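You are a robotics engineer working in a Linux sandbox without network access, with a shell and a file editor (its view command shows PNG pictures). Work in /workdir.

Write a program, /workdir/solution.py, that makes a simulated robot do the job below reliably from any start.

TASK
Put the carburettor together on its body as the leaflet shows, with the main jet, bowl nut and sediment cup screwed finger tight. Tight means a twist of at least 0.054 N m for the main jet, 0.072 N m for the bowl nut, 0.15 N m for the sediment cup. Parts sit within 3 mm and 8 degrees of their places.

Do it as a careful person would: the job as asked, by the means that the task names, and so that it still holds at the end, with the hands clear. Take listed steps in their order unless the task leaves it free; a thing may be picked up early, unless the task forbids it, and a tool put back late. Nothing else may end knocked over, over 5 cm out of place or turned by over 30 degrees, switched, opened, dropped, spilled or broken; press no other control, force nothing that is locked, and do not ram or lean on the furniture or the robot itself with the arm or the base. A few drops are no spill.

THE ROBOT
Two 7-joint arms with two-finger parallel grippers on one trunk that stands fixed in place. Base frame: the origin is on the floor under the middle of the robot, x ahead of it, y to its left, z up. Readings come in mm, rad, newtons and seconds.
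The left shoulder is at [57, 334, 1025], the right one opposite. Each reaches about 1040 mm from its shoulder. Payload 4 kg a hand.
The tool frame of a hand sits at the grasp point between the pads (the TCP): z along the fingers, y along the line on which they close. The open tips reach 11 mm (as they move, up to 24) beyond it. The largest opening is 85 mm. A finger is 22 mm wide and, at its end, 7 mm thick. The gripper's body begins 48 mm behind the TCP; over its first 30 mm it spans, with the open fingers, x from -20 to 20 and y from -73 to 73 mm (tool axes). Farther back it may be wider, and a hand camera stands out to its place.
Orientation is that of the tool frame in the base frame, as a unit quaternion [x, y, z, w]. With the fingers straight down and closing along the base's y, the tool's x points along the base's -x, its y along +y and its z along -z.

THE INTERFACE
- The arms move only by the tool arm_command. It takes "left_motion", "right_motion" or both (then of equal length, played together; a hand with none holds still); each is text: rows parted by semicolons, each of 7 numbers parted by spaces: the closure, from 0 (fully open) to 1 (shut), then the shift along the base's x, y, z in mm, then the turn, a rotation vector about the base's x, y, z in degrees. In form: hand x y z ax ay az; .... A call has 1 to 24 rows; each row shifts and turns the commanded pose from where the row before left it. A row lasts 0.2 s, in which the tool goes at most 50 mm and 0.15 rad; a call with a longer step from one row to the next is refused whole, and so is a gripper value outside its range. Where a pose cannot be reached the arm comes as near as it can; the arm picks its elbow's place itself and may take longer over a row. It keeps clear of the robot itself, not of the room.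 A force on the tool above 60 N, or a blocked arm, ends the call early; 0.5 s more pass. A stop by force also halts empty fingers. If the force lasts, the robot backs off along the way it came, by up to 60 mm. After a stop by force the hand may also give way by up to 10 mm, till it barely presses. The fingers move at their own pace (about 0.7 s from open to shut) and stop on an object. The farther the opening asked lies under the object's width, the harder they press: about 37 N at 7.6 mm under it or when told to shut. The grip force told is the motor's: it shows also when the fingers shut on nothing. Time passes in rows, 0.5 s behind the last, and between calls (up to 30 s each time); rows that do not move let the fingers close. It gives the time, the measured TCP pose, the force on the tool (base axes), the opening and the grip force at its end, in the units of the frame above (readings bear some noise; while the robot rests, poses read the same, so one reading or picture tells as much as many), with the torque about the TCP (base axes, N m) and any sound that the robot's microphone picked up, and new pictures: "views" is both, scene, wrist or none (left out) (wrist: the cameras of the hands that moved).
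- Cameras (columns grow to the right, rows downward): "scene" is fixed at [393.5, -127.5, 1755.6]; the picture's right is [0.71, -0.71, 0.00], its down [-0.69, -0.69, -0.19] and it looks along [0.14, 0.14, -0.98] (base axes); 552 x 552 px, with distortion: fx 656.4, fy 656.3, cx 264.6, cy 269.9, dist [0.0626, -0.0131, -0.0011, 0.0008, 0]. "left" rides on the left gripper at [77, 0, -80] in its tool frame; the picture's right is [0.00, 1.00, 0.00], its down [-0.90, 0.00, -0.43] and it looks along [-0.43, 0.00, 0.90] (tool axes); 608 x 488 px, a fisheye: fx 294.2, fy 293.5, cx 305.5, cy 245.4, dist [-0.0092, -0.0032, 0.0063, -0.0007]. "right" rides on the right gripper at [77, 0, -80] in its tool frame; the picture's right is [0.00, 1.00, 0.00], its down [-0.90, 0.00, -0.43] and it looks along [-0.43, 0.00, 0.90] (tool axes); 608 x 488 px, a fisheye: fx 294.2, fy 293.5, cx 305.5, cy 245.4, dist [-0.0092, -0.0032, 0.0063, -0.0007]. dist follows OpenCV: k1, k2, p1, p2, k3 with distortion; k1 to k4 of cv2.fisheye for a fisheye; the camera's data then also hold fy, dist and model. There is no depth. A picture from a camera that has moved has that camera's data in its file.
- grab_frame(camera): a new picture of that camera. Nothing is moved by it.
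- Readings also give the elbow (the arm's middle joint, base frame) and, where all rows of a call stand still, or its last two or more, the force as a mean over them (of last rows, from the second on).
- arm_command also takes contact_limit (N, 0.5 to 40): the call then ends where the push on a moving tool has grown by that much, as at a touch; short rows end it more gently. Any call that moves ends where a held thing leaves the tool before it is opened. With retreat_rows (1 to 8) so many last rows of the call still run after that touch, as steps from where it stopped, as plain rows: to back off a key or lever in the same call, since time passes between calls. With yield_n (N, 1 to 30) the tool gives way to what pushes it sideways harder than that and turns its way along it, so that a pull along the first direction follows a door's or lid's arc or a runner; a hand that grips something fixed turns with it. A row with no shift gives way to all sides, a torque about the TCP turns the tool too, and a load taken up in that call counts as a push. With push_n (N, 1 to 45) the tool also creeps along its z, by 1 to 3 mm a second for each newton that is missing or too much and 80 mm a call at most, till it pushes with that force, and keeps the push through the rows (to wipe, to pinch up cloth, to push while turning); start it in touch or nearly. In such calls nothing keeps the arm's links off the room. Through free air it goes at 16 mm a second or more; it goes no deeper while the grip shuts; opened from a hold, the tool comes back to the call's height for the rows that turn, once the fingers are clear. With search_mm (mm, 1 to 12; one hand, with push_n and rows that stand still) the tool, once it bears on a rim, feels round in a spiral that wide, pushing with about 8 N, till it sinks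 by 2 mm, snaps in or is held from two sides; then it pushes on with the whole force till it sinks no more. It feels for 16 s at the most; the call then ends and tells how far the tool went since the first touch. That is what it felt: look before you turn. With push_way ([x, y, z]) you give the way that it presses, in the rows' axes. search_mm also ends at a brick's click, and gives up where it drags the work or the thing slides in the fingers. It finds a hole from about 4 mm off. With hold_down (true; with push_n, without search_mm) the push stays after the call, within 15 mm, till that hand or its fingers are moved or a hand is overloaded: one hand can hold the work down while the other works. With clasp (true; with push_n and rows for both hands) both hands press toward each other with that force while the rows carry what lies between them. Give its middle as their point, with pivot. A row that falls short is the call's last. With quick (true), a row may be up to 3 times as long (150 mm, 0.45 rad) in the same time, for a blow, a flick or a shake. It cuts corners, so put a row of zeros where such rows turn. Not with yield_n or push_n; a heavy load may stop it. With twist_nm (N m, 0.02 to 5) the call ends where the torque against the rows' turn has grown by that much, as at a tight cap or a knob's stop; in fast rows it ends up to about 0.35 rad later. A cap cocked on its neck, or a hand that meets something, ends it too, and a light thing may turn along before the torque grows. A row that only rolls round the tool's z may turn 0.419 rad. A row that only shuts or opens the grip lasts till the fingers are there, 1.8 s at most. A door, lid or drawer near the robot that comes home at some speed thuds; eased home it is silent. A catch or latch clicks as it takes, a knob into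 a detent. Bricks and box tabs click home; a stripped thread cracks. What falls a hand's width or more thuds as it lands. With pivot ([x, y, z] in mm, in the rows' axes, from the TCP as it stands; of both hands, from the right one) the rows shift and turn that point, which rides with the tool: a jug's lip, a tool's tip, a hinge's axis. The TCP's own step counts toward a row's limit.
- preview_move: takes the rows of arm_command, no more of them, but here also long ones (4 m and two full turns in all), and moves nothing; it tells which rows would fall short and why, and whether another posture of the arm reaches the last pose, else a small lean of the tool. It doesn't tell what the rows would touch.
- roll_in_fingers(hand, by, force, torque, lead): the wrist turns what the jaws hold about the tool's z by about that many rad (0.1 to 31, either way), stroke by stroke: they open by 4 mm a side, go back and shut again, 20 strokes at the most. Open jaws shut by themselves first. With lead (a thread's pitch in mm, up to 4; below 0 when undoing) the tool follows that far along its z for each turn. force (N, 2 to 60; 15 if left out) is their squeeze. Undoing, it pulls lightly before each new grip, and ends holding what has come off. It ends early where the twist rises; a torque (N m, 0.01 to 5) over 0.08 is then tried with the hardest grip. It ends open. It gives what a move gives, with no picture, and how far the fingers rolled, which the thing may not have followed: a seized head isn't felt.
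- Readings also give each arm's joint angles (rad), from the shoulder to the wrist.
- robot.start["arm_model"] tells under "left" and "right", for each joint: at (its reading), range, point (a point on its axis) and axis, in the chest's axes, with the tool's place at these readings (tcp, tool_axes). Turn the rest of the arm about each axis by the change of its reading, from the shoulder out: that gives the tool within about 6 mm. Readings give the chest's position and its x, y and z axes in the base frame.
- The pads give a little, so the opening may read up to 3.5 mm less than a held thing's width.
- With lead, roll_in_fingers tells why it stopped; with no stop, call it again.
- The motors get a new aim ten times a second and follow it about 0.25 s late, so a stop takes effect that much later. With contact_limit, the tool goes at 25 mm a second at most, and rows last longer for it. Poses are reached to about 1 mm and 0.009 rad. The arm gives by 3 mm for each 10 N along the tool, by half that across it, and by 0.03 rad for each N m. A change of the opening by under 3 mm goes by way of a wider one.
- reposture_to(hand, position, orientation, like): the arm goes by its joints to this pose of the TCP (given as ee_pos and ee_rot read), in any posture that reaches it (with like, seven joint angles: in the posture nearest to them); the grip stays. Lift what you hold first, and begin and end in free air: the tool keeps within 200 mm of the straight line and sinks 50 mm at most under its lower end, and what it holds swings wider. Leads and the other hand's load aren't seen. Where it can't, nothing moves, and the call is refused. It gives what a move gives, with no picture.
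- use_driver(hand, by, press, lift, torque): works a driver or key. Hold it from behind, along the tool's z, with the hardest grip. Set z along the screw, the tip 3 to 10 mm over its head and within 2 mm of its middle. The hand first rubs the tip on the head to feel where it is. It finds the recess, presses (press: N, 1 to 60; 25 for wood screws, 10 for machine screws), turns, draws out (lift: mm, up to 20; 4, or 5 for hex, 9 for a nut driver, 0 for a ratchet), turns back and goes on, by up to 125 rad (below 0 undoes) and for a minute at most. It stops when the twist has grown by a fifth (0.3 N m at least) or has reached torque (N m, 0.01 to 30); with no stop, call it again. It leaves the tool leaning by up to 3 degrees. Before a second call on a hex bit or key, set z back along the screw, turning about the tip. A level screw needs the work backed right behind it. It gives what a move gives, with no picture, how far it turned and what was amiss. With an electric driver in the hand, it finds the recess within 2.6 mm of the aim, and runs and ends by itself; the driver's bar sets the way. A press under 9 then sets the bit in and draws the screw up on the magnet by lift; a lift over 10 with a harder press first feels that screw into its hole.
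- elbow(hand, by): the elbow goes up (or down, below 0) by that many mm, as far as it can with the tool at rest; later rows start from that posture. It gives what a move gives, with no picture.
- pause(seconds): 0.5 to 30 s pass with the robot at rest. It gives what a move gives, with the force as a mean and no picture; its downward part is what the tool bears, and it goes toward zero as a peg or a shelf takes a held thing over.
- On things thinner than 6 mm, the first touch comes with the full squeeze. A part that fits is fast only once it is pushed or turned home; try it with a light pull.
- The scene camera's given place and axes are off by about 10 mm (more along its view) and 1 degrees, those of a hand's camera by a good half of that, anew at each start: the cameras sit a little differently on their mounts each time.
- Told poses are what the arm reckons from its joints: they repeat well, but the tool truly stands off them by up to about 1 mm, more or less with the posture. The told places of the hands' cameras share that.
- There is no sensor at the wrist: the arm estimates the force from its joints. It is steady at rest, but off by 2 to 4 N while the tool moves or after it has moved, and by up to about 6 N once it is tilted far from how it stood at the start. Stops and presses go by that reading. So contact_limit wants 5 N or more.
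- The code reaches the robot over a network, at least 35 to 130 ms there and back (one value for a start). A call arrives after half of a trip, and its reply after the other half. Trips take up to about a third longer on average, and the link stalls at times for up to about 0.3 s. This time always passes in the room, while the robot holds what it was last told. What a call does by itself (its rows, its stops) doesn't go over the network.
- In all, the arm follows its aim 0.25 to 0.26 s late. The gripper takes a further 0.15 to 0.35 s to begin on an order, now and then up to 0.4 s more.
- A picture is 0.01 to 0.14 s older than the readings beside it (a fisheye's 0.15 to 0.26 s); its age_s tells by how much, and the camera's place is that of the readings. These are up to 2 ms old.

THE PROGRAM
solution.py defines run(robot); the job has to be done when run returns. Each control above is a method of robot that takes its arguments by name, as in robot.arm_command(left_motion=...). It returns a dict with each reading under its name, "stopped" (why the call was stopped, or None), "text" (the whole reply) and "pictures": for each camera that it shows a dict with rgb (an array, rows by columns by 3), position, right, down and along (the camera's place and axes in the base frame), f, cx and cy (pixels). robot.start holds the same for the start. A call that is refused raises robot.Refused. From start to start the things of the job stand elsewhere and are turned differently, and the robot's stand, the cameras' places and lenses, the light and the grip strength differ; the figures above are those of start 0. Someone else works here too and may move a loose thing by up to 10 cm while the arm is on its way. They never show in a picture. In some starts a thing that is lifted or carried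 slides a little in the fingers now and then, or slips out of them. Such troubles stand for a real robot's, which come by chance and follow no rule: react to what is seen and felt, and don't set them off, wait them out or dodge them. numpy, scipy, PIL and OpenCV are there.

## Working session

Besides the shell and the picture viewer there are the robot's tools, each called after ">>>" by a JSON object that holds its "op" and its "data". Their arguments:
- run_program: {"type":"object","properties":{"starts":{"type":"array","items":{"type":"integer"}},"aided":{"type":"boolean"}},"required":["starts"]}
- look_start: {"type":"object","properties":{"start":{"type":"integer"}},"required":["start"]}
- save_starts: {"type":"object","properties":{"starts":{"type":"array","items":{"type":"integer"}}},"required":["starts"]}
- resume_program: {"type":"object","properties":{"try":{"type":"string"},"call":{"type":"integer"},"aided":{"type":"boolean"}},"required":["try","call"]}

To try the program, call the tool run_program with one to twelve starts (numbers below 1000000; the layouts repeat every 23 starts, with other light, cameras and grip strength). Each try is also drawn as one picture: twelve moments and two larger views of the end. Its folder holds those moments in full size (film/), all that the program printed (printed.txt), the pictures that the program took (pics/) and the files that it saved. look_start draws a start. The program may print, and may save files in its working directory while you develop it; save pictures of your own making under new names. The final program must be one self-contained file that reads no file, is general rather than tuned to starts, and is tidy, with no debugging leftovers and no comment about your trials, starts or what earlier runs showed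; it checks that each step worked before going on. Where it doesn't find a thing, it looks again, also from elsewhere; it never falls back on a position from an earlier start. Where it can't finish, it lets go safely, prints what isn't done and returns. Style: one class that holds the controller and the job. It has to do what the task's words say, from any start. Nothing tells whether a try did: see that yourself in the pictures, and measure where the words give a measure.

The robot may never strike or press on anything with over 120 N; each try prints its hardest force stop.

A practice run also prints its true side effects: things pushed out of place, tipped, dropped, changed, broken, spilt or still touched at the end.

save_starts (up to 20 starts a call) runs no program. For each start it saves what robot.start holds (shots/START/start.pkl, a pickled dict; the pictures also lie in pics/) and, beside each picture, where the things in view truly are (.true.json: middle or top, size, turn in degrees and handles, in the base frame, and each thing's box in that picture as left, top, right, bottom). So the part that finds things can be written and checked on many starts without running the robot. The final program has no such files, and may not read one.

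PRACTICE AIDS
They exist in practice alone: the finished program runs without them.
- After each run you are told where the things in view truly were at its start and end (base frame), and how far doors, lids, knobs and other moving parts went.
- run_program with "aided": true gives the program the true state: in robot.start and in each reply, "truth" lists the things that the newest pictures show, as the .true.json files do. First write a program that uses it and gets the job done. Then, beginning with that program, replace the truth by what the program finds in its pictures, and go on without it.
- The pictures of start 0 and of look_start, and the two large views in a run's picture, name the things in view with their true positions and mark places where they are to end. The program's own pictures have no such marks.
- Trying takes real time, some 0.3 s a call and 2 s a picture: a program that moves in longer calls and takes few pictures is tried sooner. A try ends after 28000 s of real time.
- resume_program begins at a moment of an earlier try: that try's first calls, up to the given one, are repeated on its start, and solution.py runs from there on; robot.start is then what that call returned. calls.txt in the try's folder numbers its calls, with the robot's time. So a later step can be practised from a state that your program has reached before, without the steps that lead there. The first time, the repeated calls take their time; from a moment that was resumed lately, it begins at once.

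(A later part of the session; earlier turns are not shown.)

View /workdir/v/s0.png

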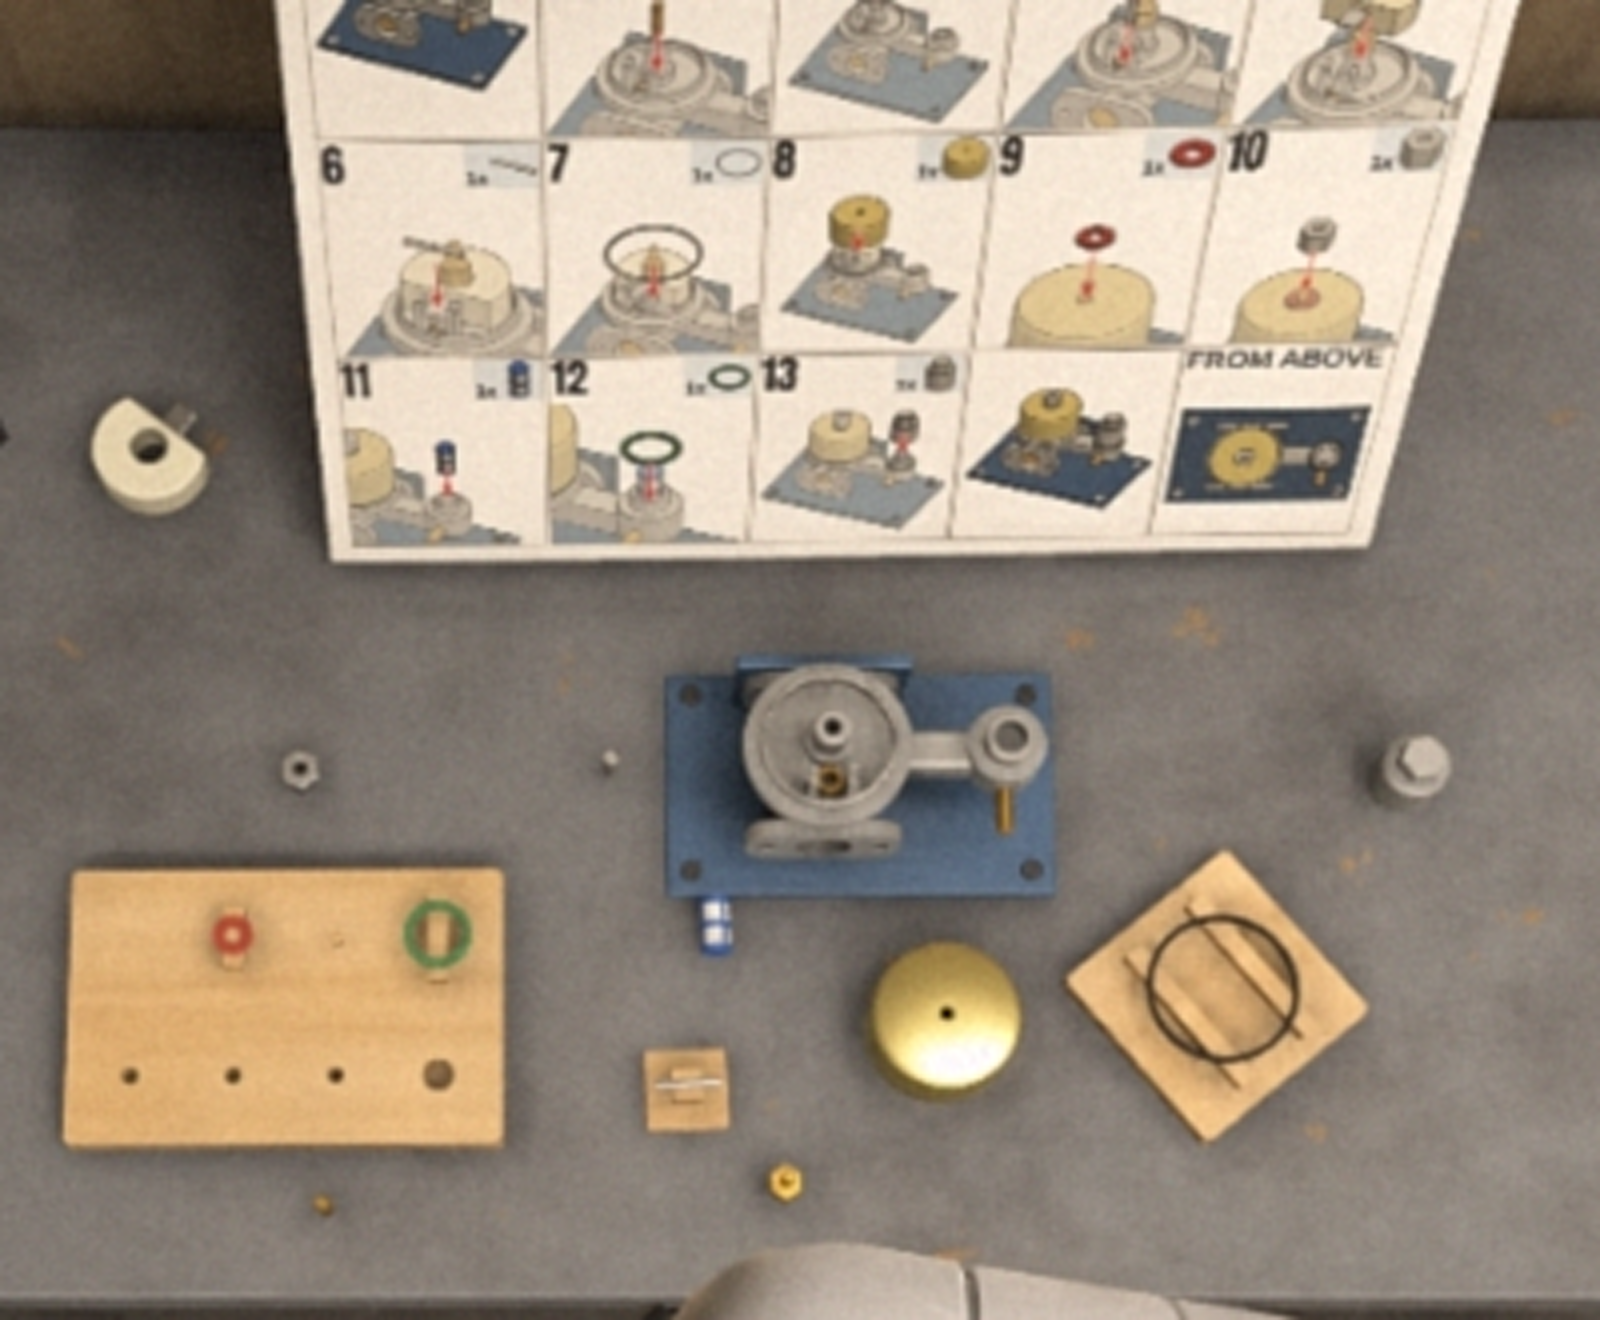

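View /workdir/v/sc0.png

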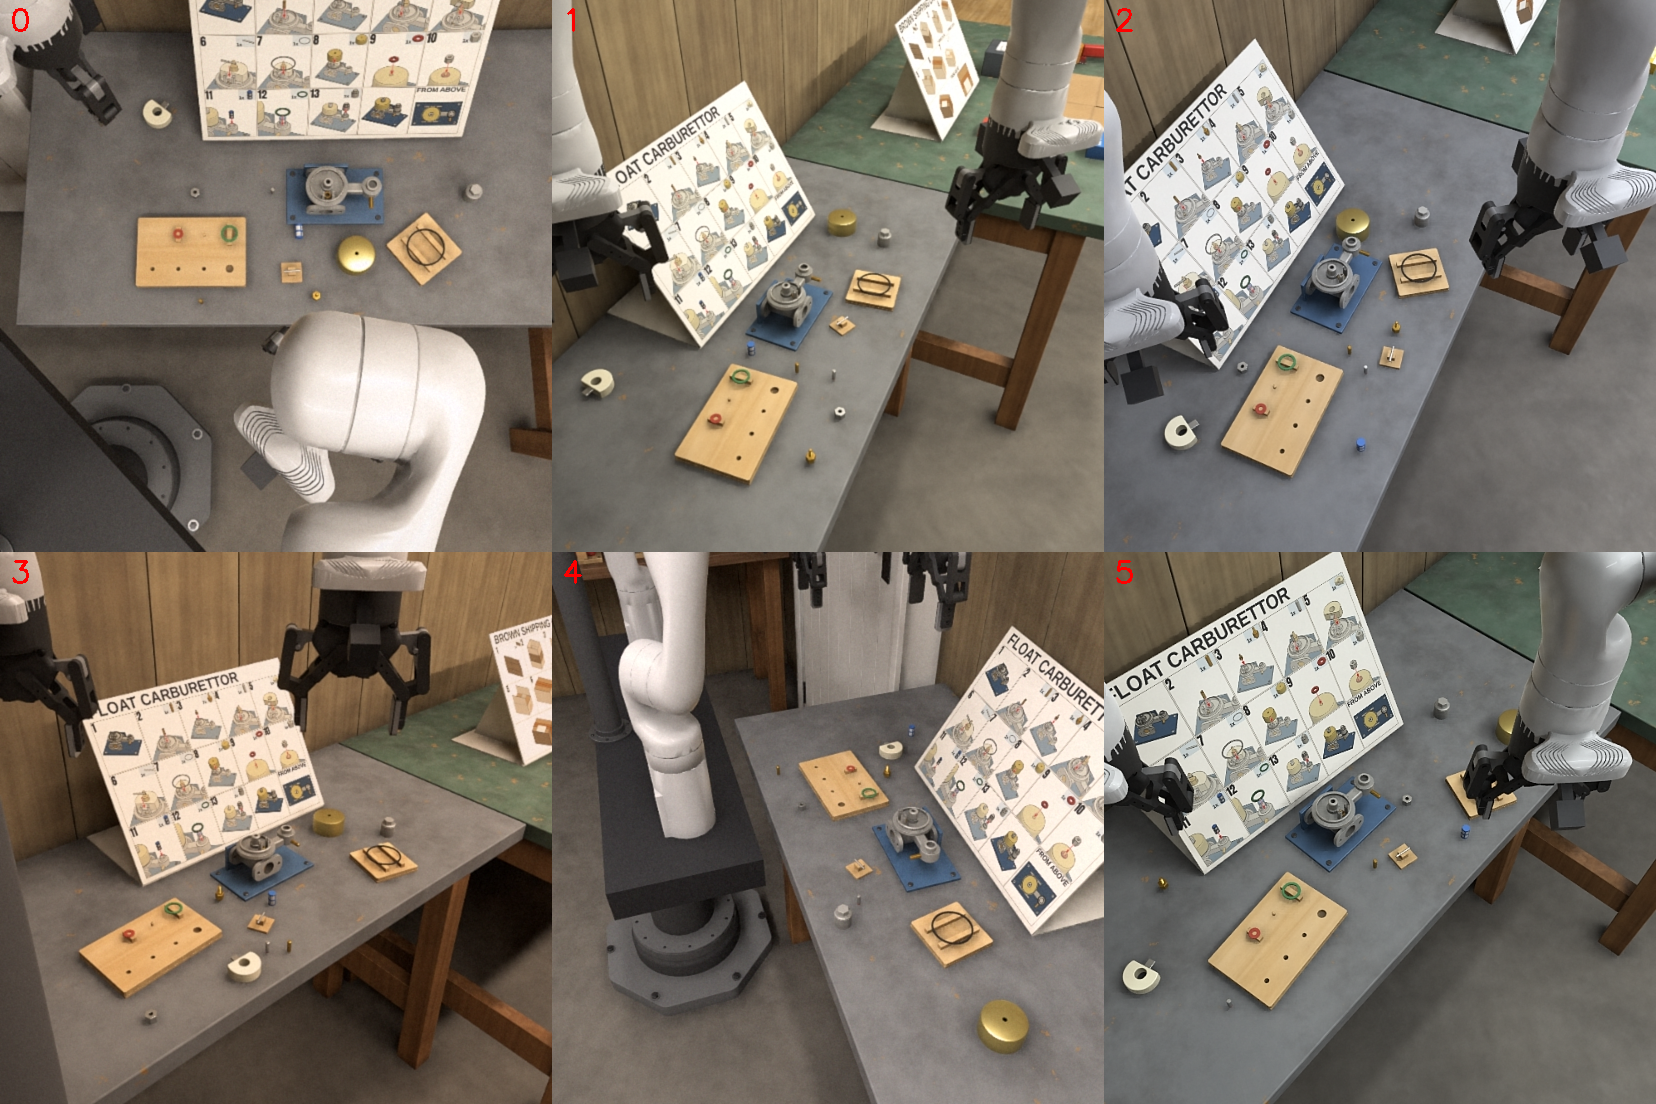

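View /workdir/v/sc1.png

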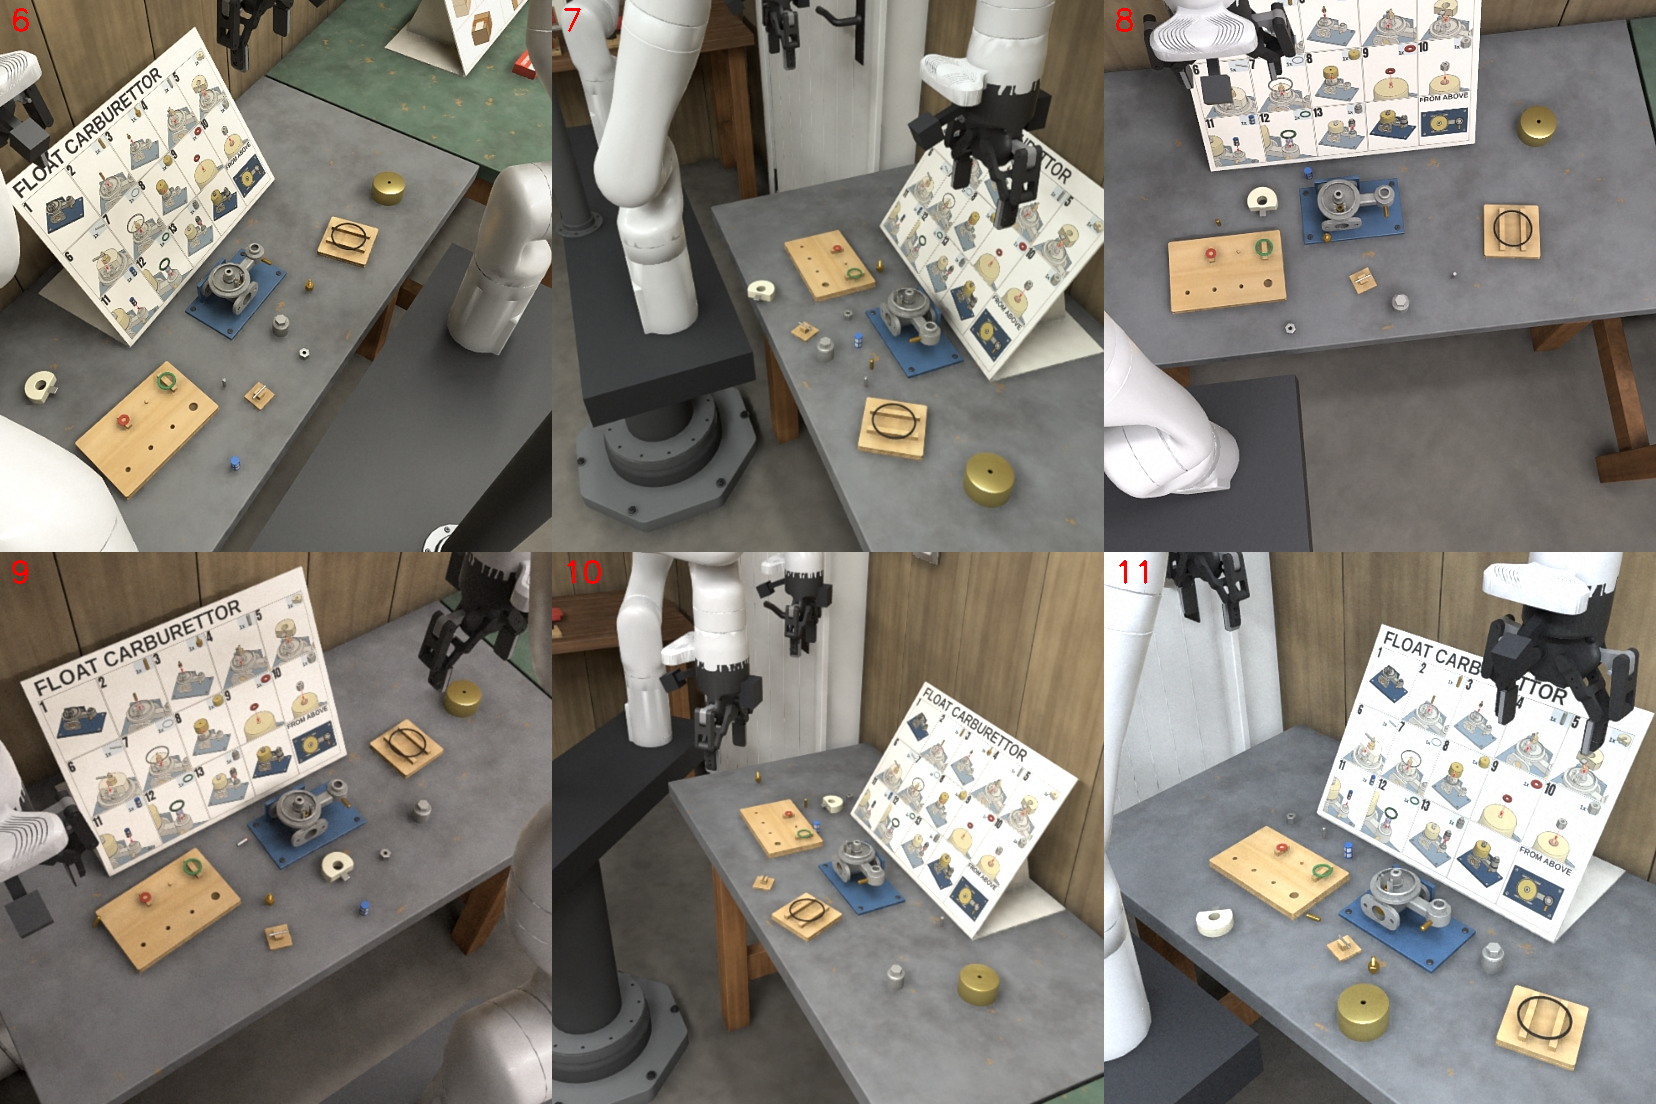

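View /workdir/v/sc2.png

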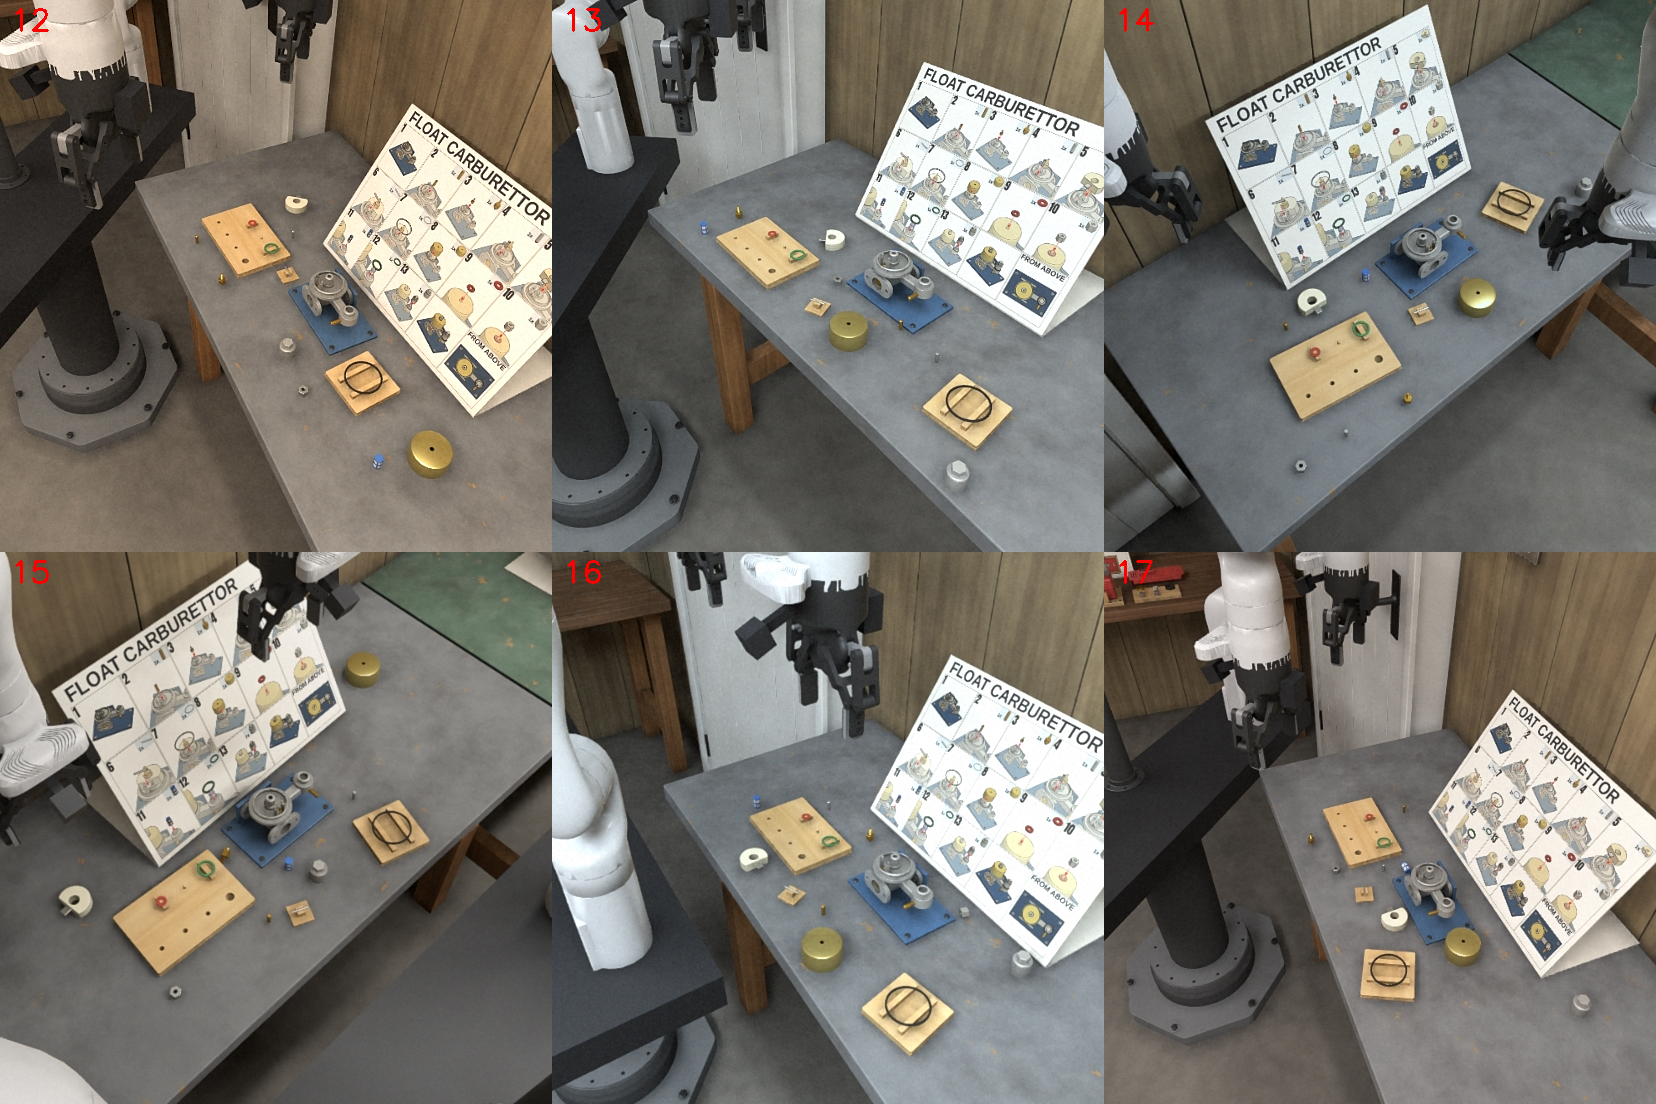

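View /workdir/v/sc3.png

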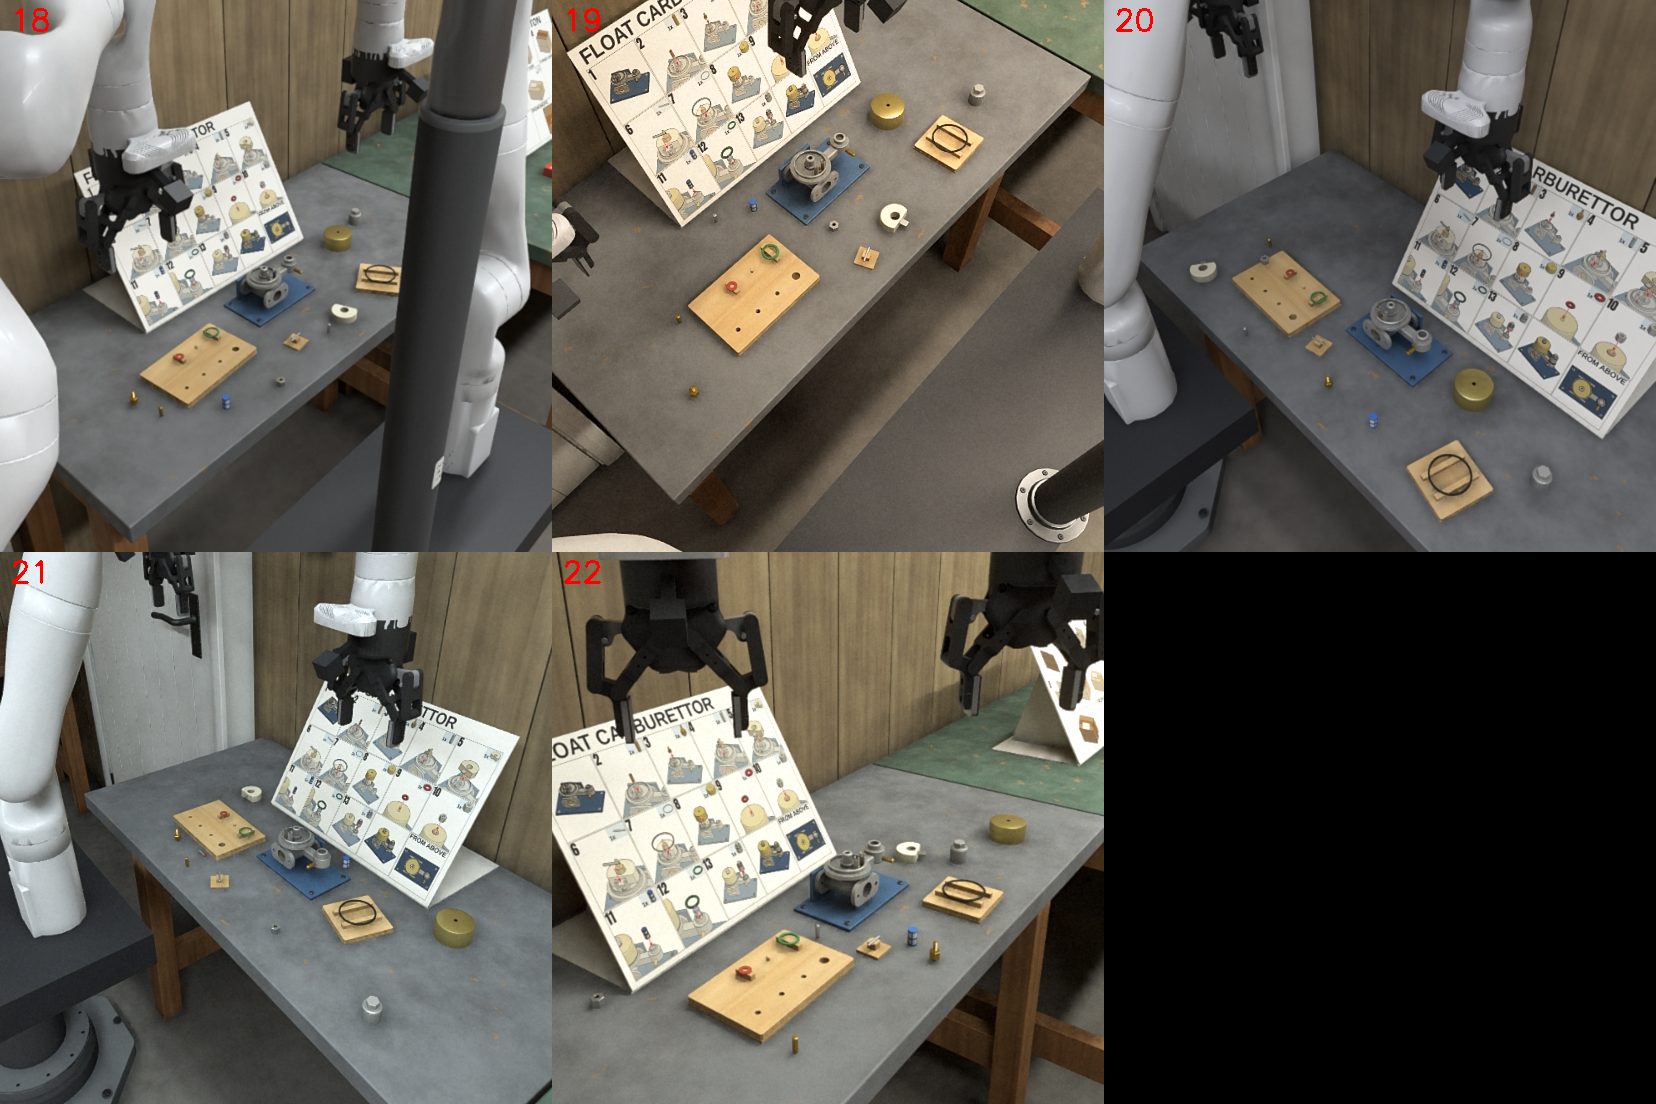

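```bash
cd /workdir; python3 -c "
import json
from collections import defaultdict
T=defaultdict(dict)
for s in range(23):
    for c in ['scene','left','right']:
        for t in json.load(open(f'shots/{s}/pics/000_{c}.true.json'))['things']:
            T[t['name']][s]=t
print(list(T))
for n in T:
    print(n, set(tuple(t['size']) for t in T[n].values()), set(k for t in T[n].values() for k in t))
    print('   ', ' | '.join('%d:%d,%d,%d y%d t%d'%(s,*t['centre'],t['yaw'],t['tilt']) for s,t in T[n].items()))
"
```

```text
['emulsion tube', 'float needle', 'float', 'hinge pin', 'bowl seal', 'float bowl', 'fibre washer', 'fuel strainer', 'cup seal', 'main jet', 'bowl nut', 'sediment cup', 'jet board', 'notched rest', 'carburettor leaflet', 'seal board', 'door lever', 'light switch rocker']
emulsion tube {(6.0, 6.0, 20.0)} {'yaw', 'centre', 'name', 'foot_top_z', 'tilt', 'box', 'size'}
    0:422,52,750 y-122 t0 | 1:601,-49,750 y122 t0 | 2:569,44,750 y132 t0 | 3:499,-98,750 y-17 t0 | 4:243,-246,750 y-101 t0 | 5:611,-93,750 y70 t0 | 6:460,-152,750 y-150 t0 | 7:318,-562,750 y-171 t0 | 8:408,-367,750 y164 t0 | 9:522,-84,749 y-129 t39 | 10:511,166,750 y-95 t0 | 11:334,-376,743 y-166 t90 | 12:401,-39,750 y-113 t0 | 13:696,-124,750 y49 t0 | 14:532,168,750 y159 t0 | 15:341,5,750 y178 t0 | 16:340,-436,750 y-72 t0 | 17:555,162,750 y-175 t0 | 18:425,-86,750 y176 t0 | 19:484,151,750 y-166 t0 | 20:395,-193,750 y-90 t0 | 21:294,-342,750 y100 t0 | 22:395,71,750 y154 t0
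float needle {(6.0, 6.0, 20.0)} {'yaw', 'centre', 'name', 'foot_top_z', 'tilt', 'box', 'size'}
    0:626,99,750 y8 t0 | 1:568,-97,750 y54 t0 | 2:530,32,750 y-11 t0 | 3:494,-67,750 y-62 t0 | 4:281,-599,750 y-16 t0 | 5:414,111,750 y-71 t0 | 6:323,-28,750 y111 t0 | 7:296,-590,750 y-152 t0 | 8:283,-715,750 y-64 t0 | 9:530,-324,743 y6 t90 | 10:851,-111,750 y-92 t0 | 11:469,-263,750 y-2 t0 | 12:570,40,750 y80 t0 | 13:747,-186,750 y-122 t0 | 14:370,53,750 y162 t0 | 15:403,-235,750 y27 t0 | 16:484,-218,750 y-63 t0 | 17:582,-10,750 y-146 t0 | 18:362,-418,750 y-148 t0 | 19:573,-5,750 y30 t0 | 20:236,-340,750 y-84 t0 | 21:336,-327,743 y-1 t90 | 22:600,18,750 y-93 t0
float {(46.0, 46.0, 16.0)} {'yaw', 'centre', 'name', 'foot_top_z', 'tilt', 'box', 'size'}
    0:588,326,748 y97 t0 | 1:678,240,748 y-143 t0 | 2:525,306,748 y19 t0 | 3:456,-37,748 y134 t0 | 4:474,-246,748 y-174 t0 | 5:460,229,748 y60 t0 | 6:539,125,748 y-71 t0 | 7:215,-338,748 y-40 t0 | 8:435,-437,748 y-93 t0 | 9:416,-415,748 y-88 t0 | 10:560,185,748 y-46 t0 | 11:243,-289,748 y140 t0 | 12:547,134,748 y-174 t0 | 13:570,86,748 y-89 t0 | 14:580,133,748 y-49 t0 | 15:550,188,748 y-171 t0 | 16:302,-278,748 y2 t0 | 17:645,-108,748 y-132 t0 | 18:371,-473,748 y20 t0 | 19:363,-197,748 y-80 t0 | 20:265,-170,748 y148 t0 | 21:531,-211,748 y-91 t0 | 22:804,-160,748 y-25 t0
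hinge pin {(26.0, 3.0, 3.0)} {'yaw', 'centre', 'name', 'foot_top_z', 'tilt', 'box', 'size'}
    0:555,-14,755 y-43 t15 | 1:667,-152,755 y-68 t15 | 2:540,-13,755 y-33 t15 | 3:553,-53,755 y-18 t15 | 4:306,-532,755 y-73 t15 | 5:626,-135,755 y-57 t15 | 6:272,-43,755 y-97 t15 | 7:253,-452,755 y-63 t15 | 8:293,-577,755 y-70 t15 | 9:372,-285,755 y-108 t15 | 10:533,-109,755 y-84 t15 | 11:321,-444,755 y-104 t15 | 12:594,-60,755 y-47 t15 | 13:564,-90,755 y-22 t15 | 14:580,-42,755 y-60 t15 | 15:320,-35,755 y-113 t15 | 16:318,-377,755 y-67 t15 | 17:573,-78,755 y-60 t15 | 18:386,-357,755 y-82 t15 | 19:351,-114,755 y-68 t15 | 20:308,-440,755 y-78 t15 | 21:315,-418,755 y-123 t15 | 22:561,-47,755 y-45 t15
bowl seal {(59.0, 59.0, 2.0)} {'yaw', 'centre', 'name', 'foot_top_z', 'tilt', 'box', 'size'}
    0:727,-135,759 y-6 t0 | 1:728,-239,759 y-36 t0 | 2:672,-112,759 y-9 t0 | 3:732,-252,759 y-60 t0 | 4:389,-694,759 y-79 t0 | 5:739,-271,759 y-70 t0 | 6:310,-364,759 y-76 t0 | 7:299,-674,759 y-122 t0 | 8:344,-812,759 y-98 t0 | 9:541,-639,759 y-84 t0 | 10:636,-171,759 y-24 t0 | 11:379,-690,759 y-72 t0 | 12:776,-238,759 y-40 t0 | 13:783,-270,759 y-40 t0 | 14:814,-193,759 y-25 t0 | 15:321,-228,759 y-105 t0 | 16:343,-641,759 y-78 t0 | 17:678,-214,759 y-70 t0 | 18:386,-603,759 y-59 t0 | 19:393,-374,759 y-86 t0 | 20:288,-737,759 y-104 t0 | 21:437,-631,759 y-108 t0 | 22:658,-195,759 y-43 t0
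float bowl {(59.0, 59.0, 30.0)} {'yaw', 'centre', 'name', 'foot_top_z', 'tilt', 'box', 'size'}
    0:642,-67,755 y49 t0 | 1:929,-261,755 y102 t0 | 2:798,-39,755 y-50 t0 | 3:840,-161,755 y-100 t0 | 4:382,-850,755 y51 t0 | 5:858,-344,755 y-154 t0 | 6:310,-504,755 y-171 t0 | 7:369,-793,755 y159 t0 | 8:511,-880,755 y-126 t0 | 9:571,-778,755 y-69 t0 | 10:930,-239,755 y-176 t0 | 11:255,-535,755 y-82 t0 | 12:892,-325,755 y-118 t0 | 13:617,-150,755 y63 t0 | 14:612,-130,755 y-72 t0 | 15:574,-438,755 y-168 t0 | 16:298,-503,755 y134 t0 | 17:772,-120,755 y23 t0 | 18:530,-653,755 y-161 t0 | 19:510,-353,755 y19 t0 | 20:416,-670,755 y144 t0 | 21:533,-741,755 y116 t0 | 22:849,-334,755 y-62 t0
fibre washer {(16.0, 16.0, 2.0)} {'yaw', 'centre', 'name', 'foot_top_z', 'tilt', 'box', 'size'}
    0:470,152,761 y-45 t0 | 1:545,90,761 y-41 t0 | 2:517,195,761 y-43 t0 | 3:495,130,761 y-41 t0 | 4:373,-295,761 y-85 t0 | 5:505,80,761 y-39 t0 | 6:401,99,761 y-98 t0 | 7:376,-285,761 y-90 t0 | 8:356,-355,761 y-90 t0 | 9:514,-156,761 y-84 t0 | 10:498,100,761 y-47 t0 | 11:394,-252,761 y-89 t0 | 12:488,33,761 y-43 t0 | 13:461,77,761 y-46 t0 | 14:487,114,761 y-55 t0 | 15:461,100,761 y-92 t0 | 16:426,-235,761 y-90 t0 | 17:503,100,761 y-45 t0 | 18:490,-183,761 y-86 t0 | 19:461,64,761 y-91 t0 | 20:367,-291,761 y-92 t0 | 21:430,-258,761 y-91 t0 | 22:515,114,761 y-45 t0
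fuel strainer {(12.0, 12.0, 22.0)} {'yaw', 'centre', 'name', 'foot_top_z', 'tilt', 'box', 'size'}
    0:609,23,746 y-43 t90 | 1:663,7,751 y42 t0 | 2:423,77,751 y133 t0 | 3:606,-67,751 y-116 t0 | 4:538,-201,751 y-178 t0 | 5:658,-234,751 y-107 t0 | 6:239,59,751 y120 t0 | 7:320,-510,751 y162 t0 | 8:474,-512,751 y-28 t0 | 9:342,-407,751 y60 t0 | 10:563,86,751 y-58 t0 | 11:461,-320,751 y100 t0 | 12:827,-360,751 y88 t0 | 13:329,95,751 y-37 t0 | 14:640,53,751 y-140 t0 | 15:385,-76,751 y87 t0 | 16:376,-138,751 y50 t0 | 17:619,12,746 y-135 t90 | 18:364,-168,751 y28 t0 | 19:546,-62,751 y108 t0 | 20:273,-605,751 y69 t0 | 21:522,-516,751 y-112 t0 | 22:567,-99,751 y68 t0
cup seal {(27.0, 27.0, 2.0)} {'yaw', 'centre', 'name', 'foot_top_z', 'tilt', 'box', 'size'}
    0:527,96,761 y-45 t0 | 1:605,38,761 y-41 t0 | 2:576,141,761 y-43 t0 | 3:556,78,761 y-41 t0 | 4:380,-375,761 y-85 t0 | 5:568,30,761 y-39 t0 | 6:390,20,761 y-98 t0 | 7:376,-365,761 y-90 t0 | 8:356,-435,761 y-90 t0 | 9:522,-236,761 y-84 t0 | 10:553,41,761 y-47 t0 | 11:395,-332,761 y-89 t0 | 12:547,-21,761 y-43 t0 | 13:517,19,761 y-46 t0 | 14:533,49,761 y-55 t0 | 15:458,20,761 y-92 t0 | 16:426,-315,761 y-90 t0 | 17:559,43,761 y-45 t0 | 18:496,-262,761 y-86 t0 | 19:460,-16,761 y-91 t0 | 20:365,-371,761 y-92 t0 | 21:428,-338,761 y-91 t0 | 22:572,57,761 y-45 t0
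main jet {(12.0, 14.0, 28.0)} {'yaw', 'centre', 'name', 'foot_top_z', 'tilt', 'box', 'size'}
    0:554,-69,754 y-46 t0 | 1:447,-14,754 y110 t0 | 2:582,-37,754 y112 t0 | 3:607,16,754 y131 t0 | 4:438,-317,754 y-172 t0 | 5:596,214,754 y57 t0 | 6:312,-243,754 y-101 t0 | 7:429,-356,754 y-96 t0 | 8:362,-531,760 y67 t0 | 9:423,-303,754 y-50 t0 | 10:378,226,754 y133 t0 | 11:316,-496,754 y37 t0 | 12:488,-120,754 y-155 t0 | 13:384,149,754 y-119 t0 | 14:430,-31,754 y70 t0 | 15:462,-18,746 y-147 t107 | 16:499,-330,754 y18 t0 | 17:420,-1,754 y24 t0 | 18:476,-74,754 y4 t0 | 19:385,210,754 y121 t0 | 20:269,-510,754 y117 t0 | 21:322,-261,754 y-133 t0 | 22:528,-115,754 y135 t0
bowl nut {(14.0, 16.0, 11.0)} {'yaw', 'centre', 'name', 'foot_top_z', 'tilt', 'box', 'size'}
    0:537,186,745 y21 t0 | 1:502,-79,745 y21 t0 | 2:597,205,745 y-173 t0 | 3:362,70,745 y-141 t0 | 4:259,-356,745 y-134 t0 | 5:726,-151,745 y21 t0 | 6:254,-136,745 y159 t0 | 7:330,-445,745 y110 t0 | 8:230,-463,745 y161 t0 | 9:398,-488,745 y153 t0 | 10:585,231,745 y-156 t0 | 11:466,-195,745 y102 t0 | 12:695,-286,745 y20 t0 | 13:590,-25,745 y49 t0 | 14:318,110,745 y-114 t0 | 15:349,167,745 y102 t0 | 16:519,-548,747 y-97 t90 | 17:499,-48,745 y52 t0 | 18:336,-263,745 y-138 t0 | 19:426,-122,745 y95 t0 | 20:356,-232,757 y140 t0 | 21:319,-571,745 y-29 t0 | 22:507,280,745 y175 t0
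sediment cup {(26.0, 26.0, 33.0)} {'yaw', 'centre', 'name', 'foot_top_z', 'tilt', 'box', 'size'}
    0:846,-128,756 y52 t0 | 1:851,-319,756 y-124 t0 | 2:777,-161,756 y-169 t0 | 3:831,-270,756 y-127 t0 | 4:247,-626,756 y-74 t0 | 5:908,-228,756 y20 t0 | 6:308,-154,756 y-167 t0 | 7:264,-512,756 y36 t0 | 8:248,-629,756 y-10 t0 | 9:427,-576,756 y-155 t0 | 10:812,-269,756 y52 t0 | 11:419,-596,756 y38 t0 | 12:648,-225,756 y-144 t0 | 13:760,-375,756 y120 t0 | 14:863,-318,756 y96 t0 | 15:346,-97,756 y-87 t0 | 16:517,-664,756 y-82 t0 | 17:966,-146,756 y45 t0 | 18:556,-745,756 y43 t0 | 19:418,-483,756 y-15 t0 | 20:375,-822,756 y82 t0 | 21:320,-777,756 y-145 t0 | 22:781,-229,756 y138 t0
jet board {(170.0, 110.0, 20.0)} {'yaw', 'centre', 'name', 'foot_top_z', 'tilt', 'box', 'size'}
    0:466,119,750 y-45 t0 | 1:543,58,750 y-41 t0 | 2:514,162,750 y-43 t0 | 3:493,98,750 y-41 t0 | 4:349,-318,750 y-85 t0 | 5:505,47,750 y-39 t0 | 6:372,83,750 y-98 t0 | 8:330,-375,750 y-90 t0 | 9:490,-179,750 y-84 t0 | 11:369,-273,750 y-89 t0 | 12:485,0,750 y-43 t0 | 13:456,45,750 y-46 t0 | 14:477,83,750 y-55 t0 | 15:434,81,750 y-92 t0 | 17:499,67,750 y-45 t0 | 18:465,-205,750 y-86 t0 | 19:434,44,750 y-91 t0 | 22:511,82,750 y-45 t0
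notched rest {(32.0, 32.0, 15.0)} {'yaw', 'centre', 'name', 'foot_top_z', 'tilt', 'box', 'size'}
    0:555,-14,747 y-43 t0 | 1:666,-152,747 y-68 t0 | 2:539,-13,747 y-33 t0 | 3:552,-54,747 y-18 t0 | 4:306,-532,747 y-73 t0 | 5:625,-136,747 y-57 t0 | 7:253,-452,747 y-63 t0 | 8:292,-578,747 y-70 t0 | 9:372,-285,747 y-108 t0 | 10:533,-109,747 y-84 t0 | 12:594,-60,747 y-47 t0 | 13:564,-90,747 y-22 t0 | 14:579,-42,747 y-60 t0 | 15:319,-35,747 y-113 t0 | 16:318,-378,747 y-67 t0 | 17:573,-79,747 y-60 t0 | 18:385,-357,747 y-82 t0 | 19:351,-115,747 y-68 t0 | 20:308,-440,747 y-78 t0 | 22:560,-47,747 y-45 t0
carburettor leaflet {(420.0, 193.0, 265.0)} {'yaw', 'centre', 'name', 'foot_top_z', 'tilt', 'box', 'size'}
    0:826,163,873 y-44 t0 | 2:823,158,873 y-45 t0 | 4:594,-520,873 y-90 t0 | 5:821,61,873 y-49 t0 | 6:585,-203,873 y-87 t0 | 7:573,-444,873 y-93 t0 | 8:594,-570,873 y-90 t0 | 9:677,-341,873 y-90 t0 | 11:599,-423,873 y-90 t0 | 12:851,-26,873 y-42 t0 | 15:621,-141,873 y-87 t0 | 16:644,-470,873 y-90 t0 | 18:690,-409,873 y-90 t0 | 19:695,-171,873 y-91 t0 | 20:587,-633,873 y-90 t0 | 21:644,-470,873 y-90 t0 | 22:737,168,873 y-43 t0
seal board {(84.0, 84.0, 18.0)} {'yaw', 'centre', 'name', 'foot_top_z', 'tilt', 'box', 'size'}
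    1:728,-239,749 y-36 t0 | 2:672,-112,749 y-9 t0 | 5:739,-271,749 y-70 t0 | 6:310,-364,749 y-76 t0 | 7:299,-674,749 y-122 t0 | 9:541,-639,749 y-84 t0 | 10:636,-171,749 y-24 t0 | 11:379,-690,749 y-72 t0 | 14:814,-193,749 y-25 t0 | 15:321,-228,749 y-105 t0 | 16:343,-641,749 y-78 t0 | 18:386,-603,749 y-59 t0 | 20:288,-737,749 y-104 t0 | 21:437,-631,749 y-108 t0 | 22:658,-195,749 y-43 t0Traceback (most recent call last):
  File "<string>", line 11, in <module>
    print(n, set(tuple(t['size']) for t in T[n].values()), set(k for t in T[n].values() for k in t))
             ~~~^^^^^^^^^^^^^^^^^^^^^^^^^^^^^^^^^^^^^^^^^
  File "<string>", line 11, in <genexpr>
    print(n, set(tuple(t['size']) for t in T[n].values()), set(k for t in T[n].values() for k in t))
                       ~^^^^^^^^
KeyError: 'size'
```

```bash
cd /workdir; cat > solution.py <<'EOF'
import numpy as np, os, sys, time
from scipy.spatial.transform import Rotation as Rot

def down(yaw, tilt=0):
    return Rot.from_euler('z', yaw, degrees=True) * Rot.from_euler('y', -tilt, degrees=True) * Rot.from_quat([0,1,0,0])

def run(robot):
    print(os.getcwd(), os.listdir('.'), sys.version, os.cpu_count(), os.path.exists('/workdir/shots'))
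    print([a for a in dir(robot) if not a.startswith('_')])
    st = {'r': robot.start}
    def go(h, p, R, g=0, views=None):
        r = st['r']
        p0 = np.array(r[h+'_ee_pos']); R0 = Rot.from_quat(r[h+'_ee_rot'])
        d = np.array(p)-p0; w = (R*R0.inv()).as_rotvec()
        n = int(max(np.linalg.norm(d)/45, np.linalg.norm(w)/0.14))+1
        row = ' '.join('%.3f'%v for v in [g,*(d/n),*np.degrees(w/n)])
        while n>0:
            k=min(n,24); n-=k
            kw={h+'_motion':';'.join([row]*k)}
            st['r']=robot.arm_command(**kw)
        print(st['r']['text'])
        if views:
            f=robot.grab_frame(camera=h)
            print(list(f.keys()), f['text'])
    go('left',[400,450,1100],down(0))
    go('right',[560,-110,1000],down(45,20),views=1)
    go('right',[700,30,1010],down(45,75),views=1)
    go('right',[720,50,950],down(45,75),views=1)
    go('right',[650,-20,900],down(45,25),views=1)
    go('right',[690,20,870],down(45,0),views=1)
    go('right',[700,30,850],down(45,0),views=1)
EOF
```

```text
(no output)
```

>>> {"op": "run_program", "data": {"starts": [0], "aided": true}}

```text
start 0: the program ran to its end; ended at 15 s after 13 calls; force stops 0; side effects: none; picture: runs/003_start0/film.png
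truly, at the start (base frame, mm): emulsion tube middle [422.0, 52.0, 750.0], turned -122.0 degrees; float needle middle [626.0, 99.0, 750.0], turned 8.0 degrees; float middle [588.0, 326.0, 748.0], turned 97.0 degrees; hinge pin middle [555.0, -14.0, 755.0], turned -43.0 degrees; bowl seal middle [727.0, -135.0, 759.0], turned -6.0 degrees; float bowl middle [642.0, -67.0, 755.0], turned 49.0 degrees; fibre washer middle [470.0, 152.0, 761.0], turned -45.0 degrees; fuel strainer middle [609.0, 23.0, 746.0], turned -43.0 degrees; cup seal middle [527.0, 96.0, 761.0], turned -45.0 degrees; main jet middle [554.0, -69.0, 754.0], turned -46.0 degrees; bowl nut middle [537.0, 186.0, 745.0], turned 21.0 degrees; sediment cup middle [846.0, -128.0, 756.0], turned 52.0 degrees; jet board middle [466.0, 119.0, 750.0], turned -45.0 degrees; notched rest middle [555.0, -14.0, 747.0], turned -43.0 degrees; carburettor leaflet middle [826.0, 163.0, 873.0], turned -44.0 degrees
truly, at the end (base frame, mm): emulsion tube middle [422.0, 52.0, 750.0], turned -122.0 degrees; float needle middle [626.0, 99.0, 750.0], turned 8.0 degrees; float middle [588.0, 326.0, 748.0], turned 97.0 degrees; hinge pin middle [555.0, -14.0, 755.0], turned -43.0 degrees; bowl seal middle [727.0, -135.0, 759.0], turned -6.0 degrees; float bowl middle [642.0, -67.0, 755.0], turned 49.0 degrees; fibre washer middle [470.0, 152.0, 761.0], turned -45.0 degrees; fuel strainer middle [609.0, 23.0, 746.0], turned -43.0 degrees; cup seal middle [527.0, 96.0, 761.0], turned -45.0 degrees; main jet middle [554.0, -69.0, 754.0], turned -46.0 degrees; bowl nut middle [537.0, 186.0, 745.0], turned 21.0 degrees; sediment cup middle [846.0, -128.0, 756.0], turned 52.0 degrees; notched rest middle [555.0, -14.0,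 747.0], turned -43.0 degrees; seal board middle [727.0, -135.0, 749.0], turned -6.0 degrees; carburettor leaflet middle [826.0, 163.0, 873.0], turned -44.0 degrees; jet board middle [466.0, 119.0, 750.0], turned -45.0 degrees
truly, parts that move: door lever turns from 0 (shut) to 40 (open) degrees: -0 at the start, -0 to -0 on the way, -0 at the end; light switch rocker turns from -7 (shut) to 7 (open) degrees: 7 at the start, 7 to 7 on the way, 7 at the end
44.9, 1384.1]
right_ee_pos: [650.6, -21.0, 899.7]
right_ee_rot: [-0.376, 0.901, 0.083, 0.2]
right_wrist_force: [-0.3, 0.9, 0.4]
right_ft_torque: [-0.04, -0.13, -0.02]
right_finger_gap: 85.3
right_finger_force: 0.2
right_joint angles: [-0.098, 0.972, -1.063, 1.381, 0.979, 0.857, 2.857]
right_elbow: [402.0, -371.9, 1265.9]
right joints allow a turn about the tool's z of: [6.283, -0.349]
chest position: [-0.0, 0.1, 1024.6]
chest axes: [[1.0, 0.0, 0.0], [0.0, 1.0, 0.0], [0.0, 0.0, 1.0]]
['stopped', 'text', 'taken', 'truth', 'pictures'] taken
time_s: 12.7
left_ee_pos: [399.6, 450.1, 1100.1]
left_ee_rot: [0.0, 1.0, 0.0, 0.0]
left_wrist_force: [0.2, -0.2, 0.3]
left_ft_torque: [-0.01, 0.03, -0.05]
left_finger_gap: 85.3
left_finger_force: 0.0
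left_joint angles: [-1.328, 0.562, -1.648, 1.538, 0.562, 1.639, 2.852]
left_elbow: [100.8, 544.9, 1384.1]
right_ee_pos: [680.4, 11.2, 876.8]
right_ee_rot: [-0.383, 0.922, 0.019, 0.045]
right_wrist_force: [0.2, 0.7, -0.8]
right_ft_torque: [-0.07, 0.02, 0.06]
right_finger_gap: 85.3
right_finger_force: 0.1
right_joint angles: [0.234, 1.333, -1.508, 0.621, 1.389, 1.63, 3.065]
right_elbow: [459.0, -245.9, 1130.1]
right hand out of reach, approached as far as the arm can: row 4 (row 4: joint 7 at its end (1 is at the shoulder); short by 15.0 mm and 0.105 rad)
right joints allow a turn about the tool's z of: [6.109, 0.0]
chest position: [-0.0, 0.1, 1024.6]
chest axes: [[1.0, 0.0, 0.0], [0.0, 1.0, 0.0], [0.0, 0.0, 1.0]]
['stopped', 'text', 'taken', 'truth', 'pictures'] taken
time_s: 14.7
left_ee_pos: [399.5, 450.1, 1100.1]
left_ee_rot: [0.0, 1.0, 0.0, 0.0]
left_wrist_force: [0.1, 0.3, 0.4]
left_ft_torque: [-0.07, -0.03, -0.08]
left_finger_gap: 85.3
left_finger_force: 0.2
left_joint angles: [-1.328, 0.562, -1.648, 1.538, 0.562, 1.639, 2.852]
left_elbow: [100.8, 544.9, 1384.1]
right_ee_pos: [681.9, 12.8, 874.7]
right_ee_rot: [-0.38, 0.924, 0.017, 0.043]
right_wrist_force: [0.7, 0.2, -0.5]
right_ft_torque: [-0.03, 0.0, -0.05]
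right_finger_gap: 85.3
right_finger_force: 0.0
right_joint angles: [0.258, 1.414, -1.794, 0.599, 1.676, 1.735, 3.061]
right_elbow: [464.0, -236.9, 1097.1]
right hand out of reach, approached as far as the arm can: row 1 (row 1: joint 7 at its end (1 is at the shoulder); short by 35.0 mm and 0.087 rad)
right joints allow a turn about the tool's z of: [6.109, 0.0]
chest position: [-0.0, 0.1, 1024.6]
chest axes: [[1.0, 0.0, 0.0], [0.0, 1.0, 0.0], [0.0, 0.0, 1.0]]
['stopped', 'text', 'taken', 'truth', 'pictures'] taken
```

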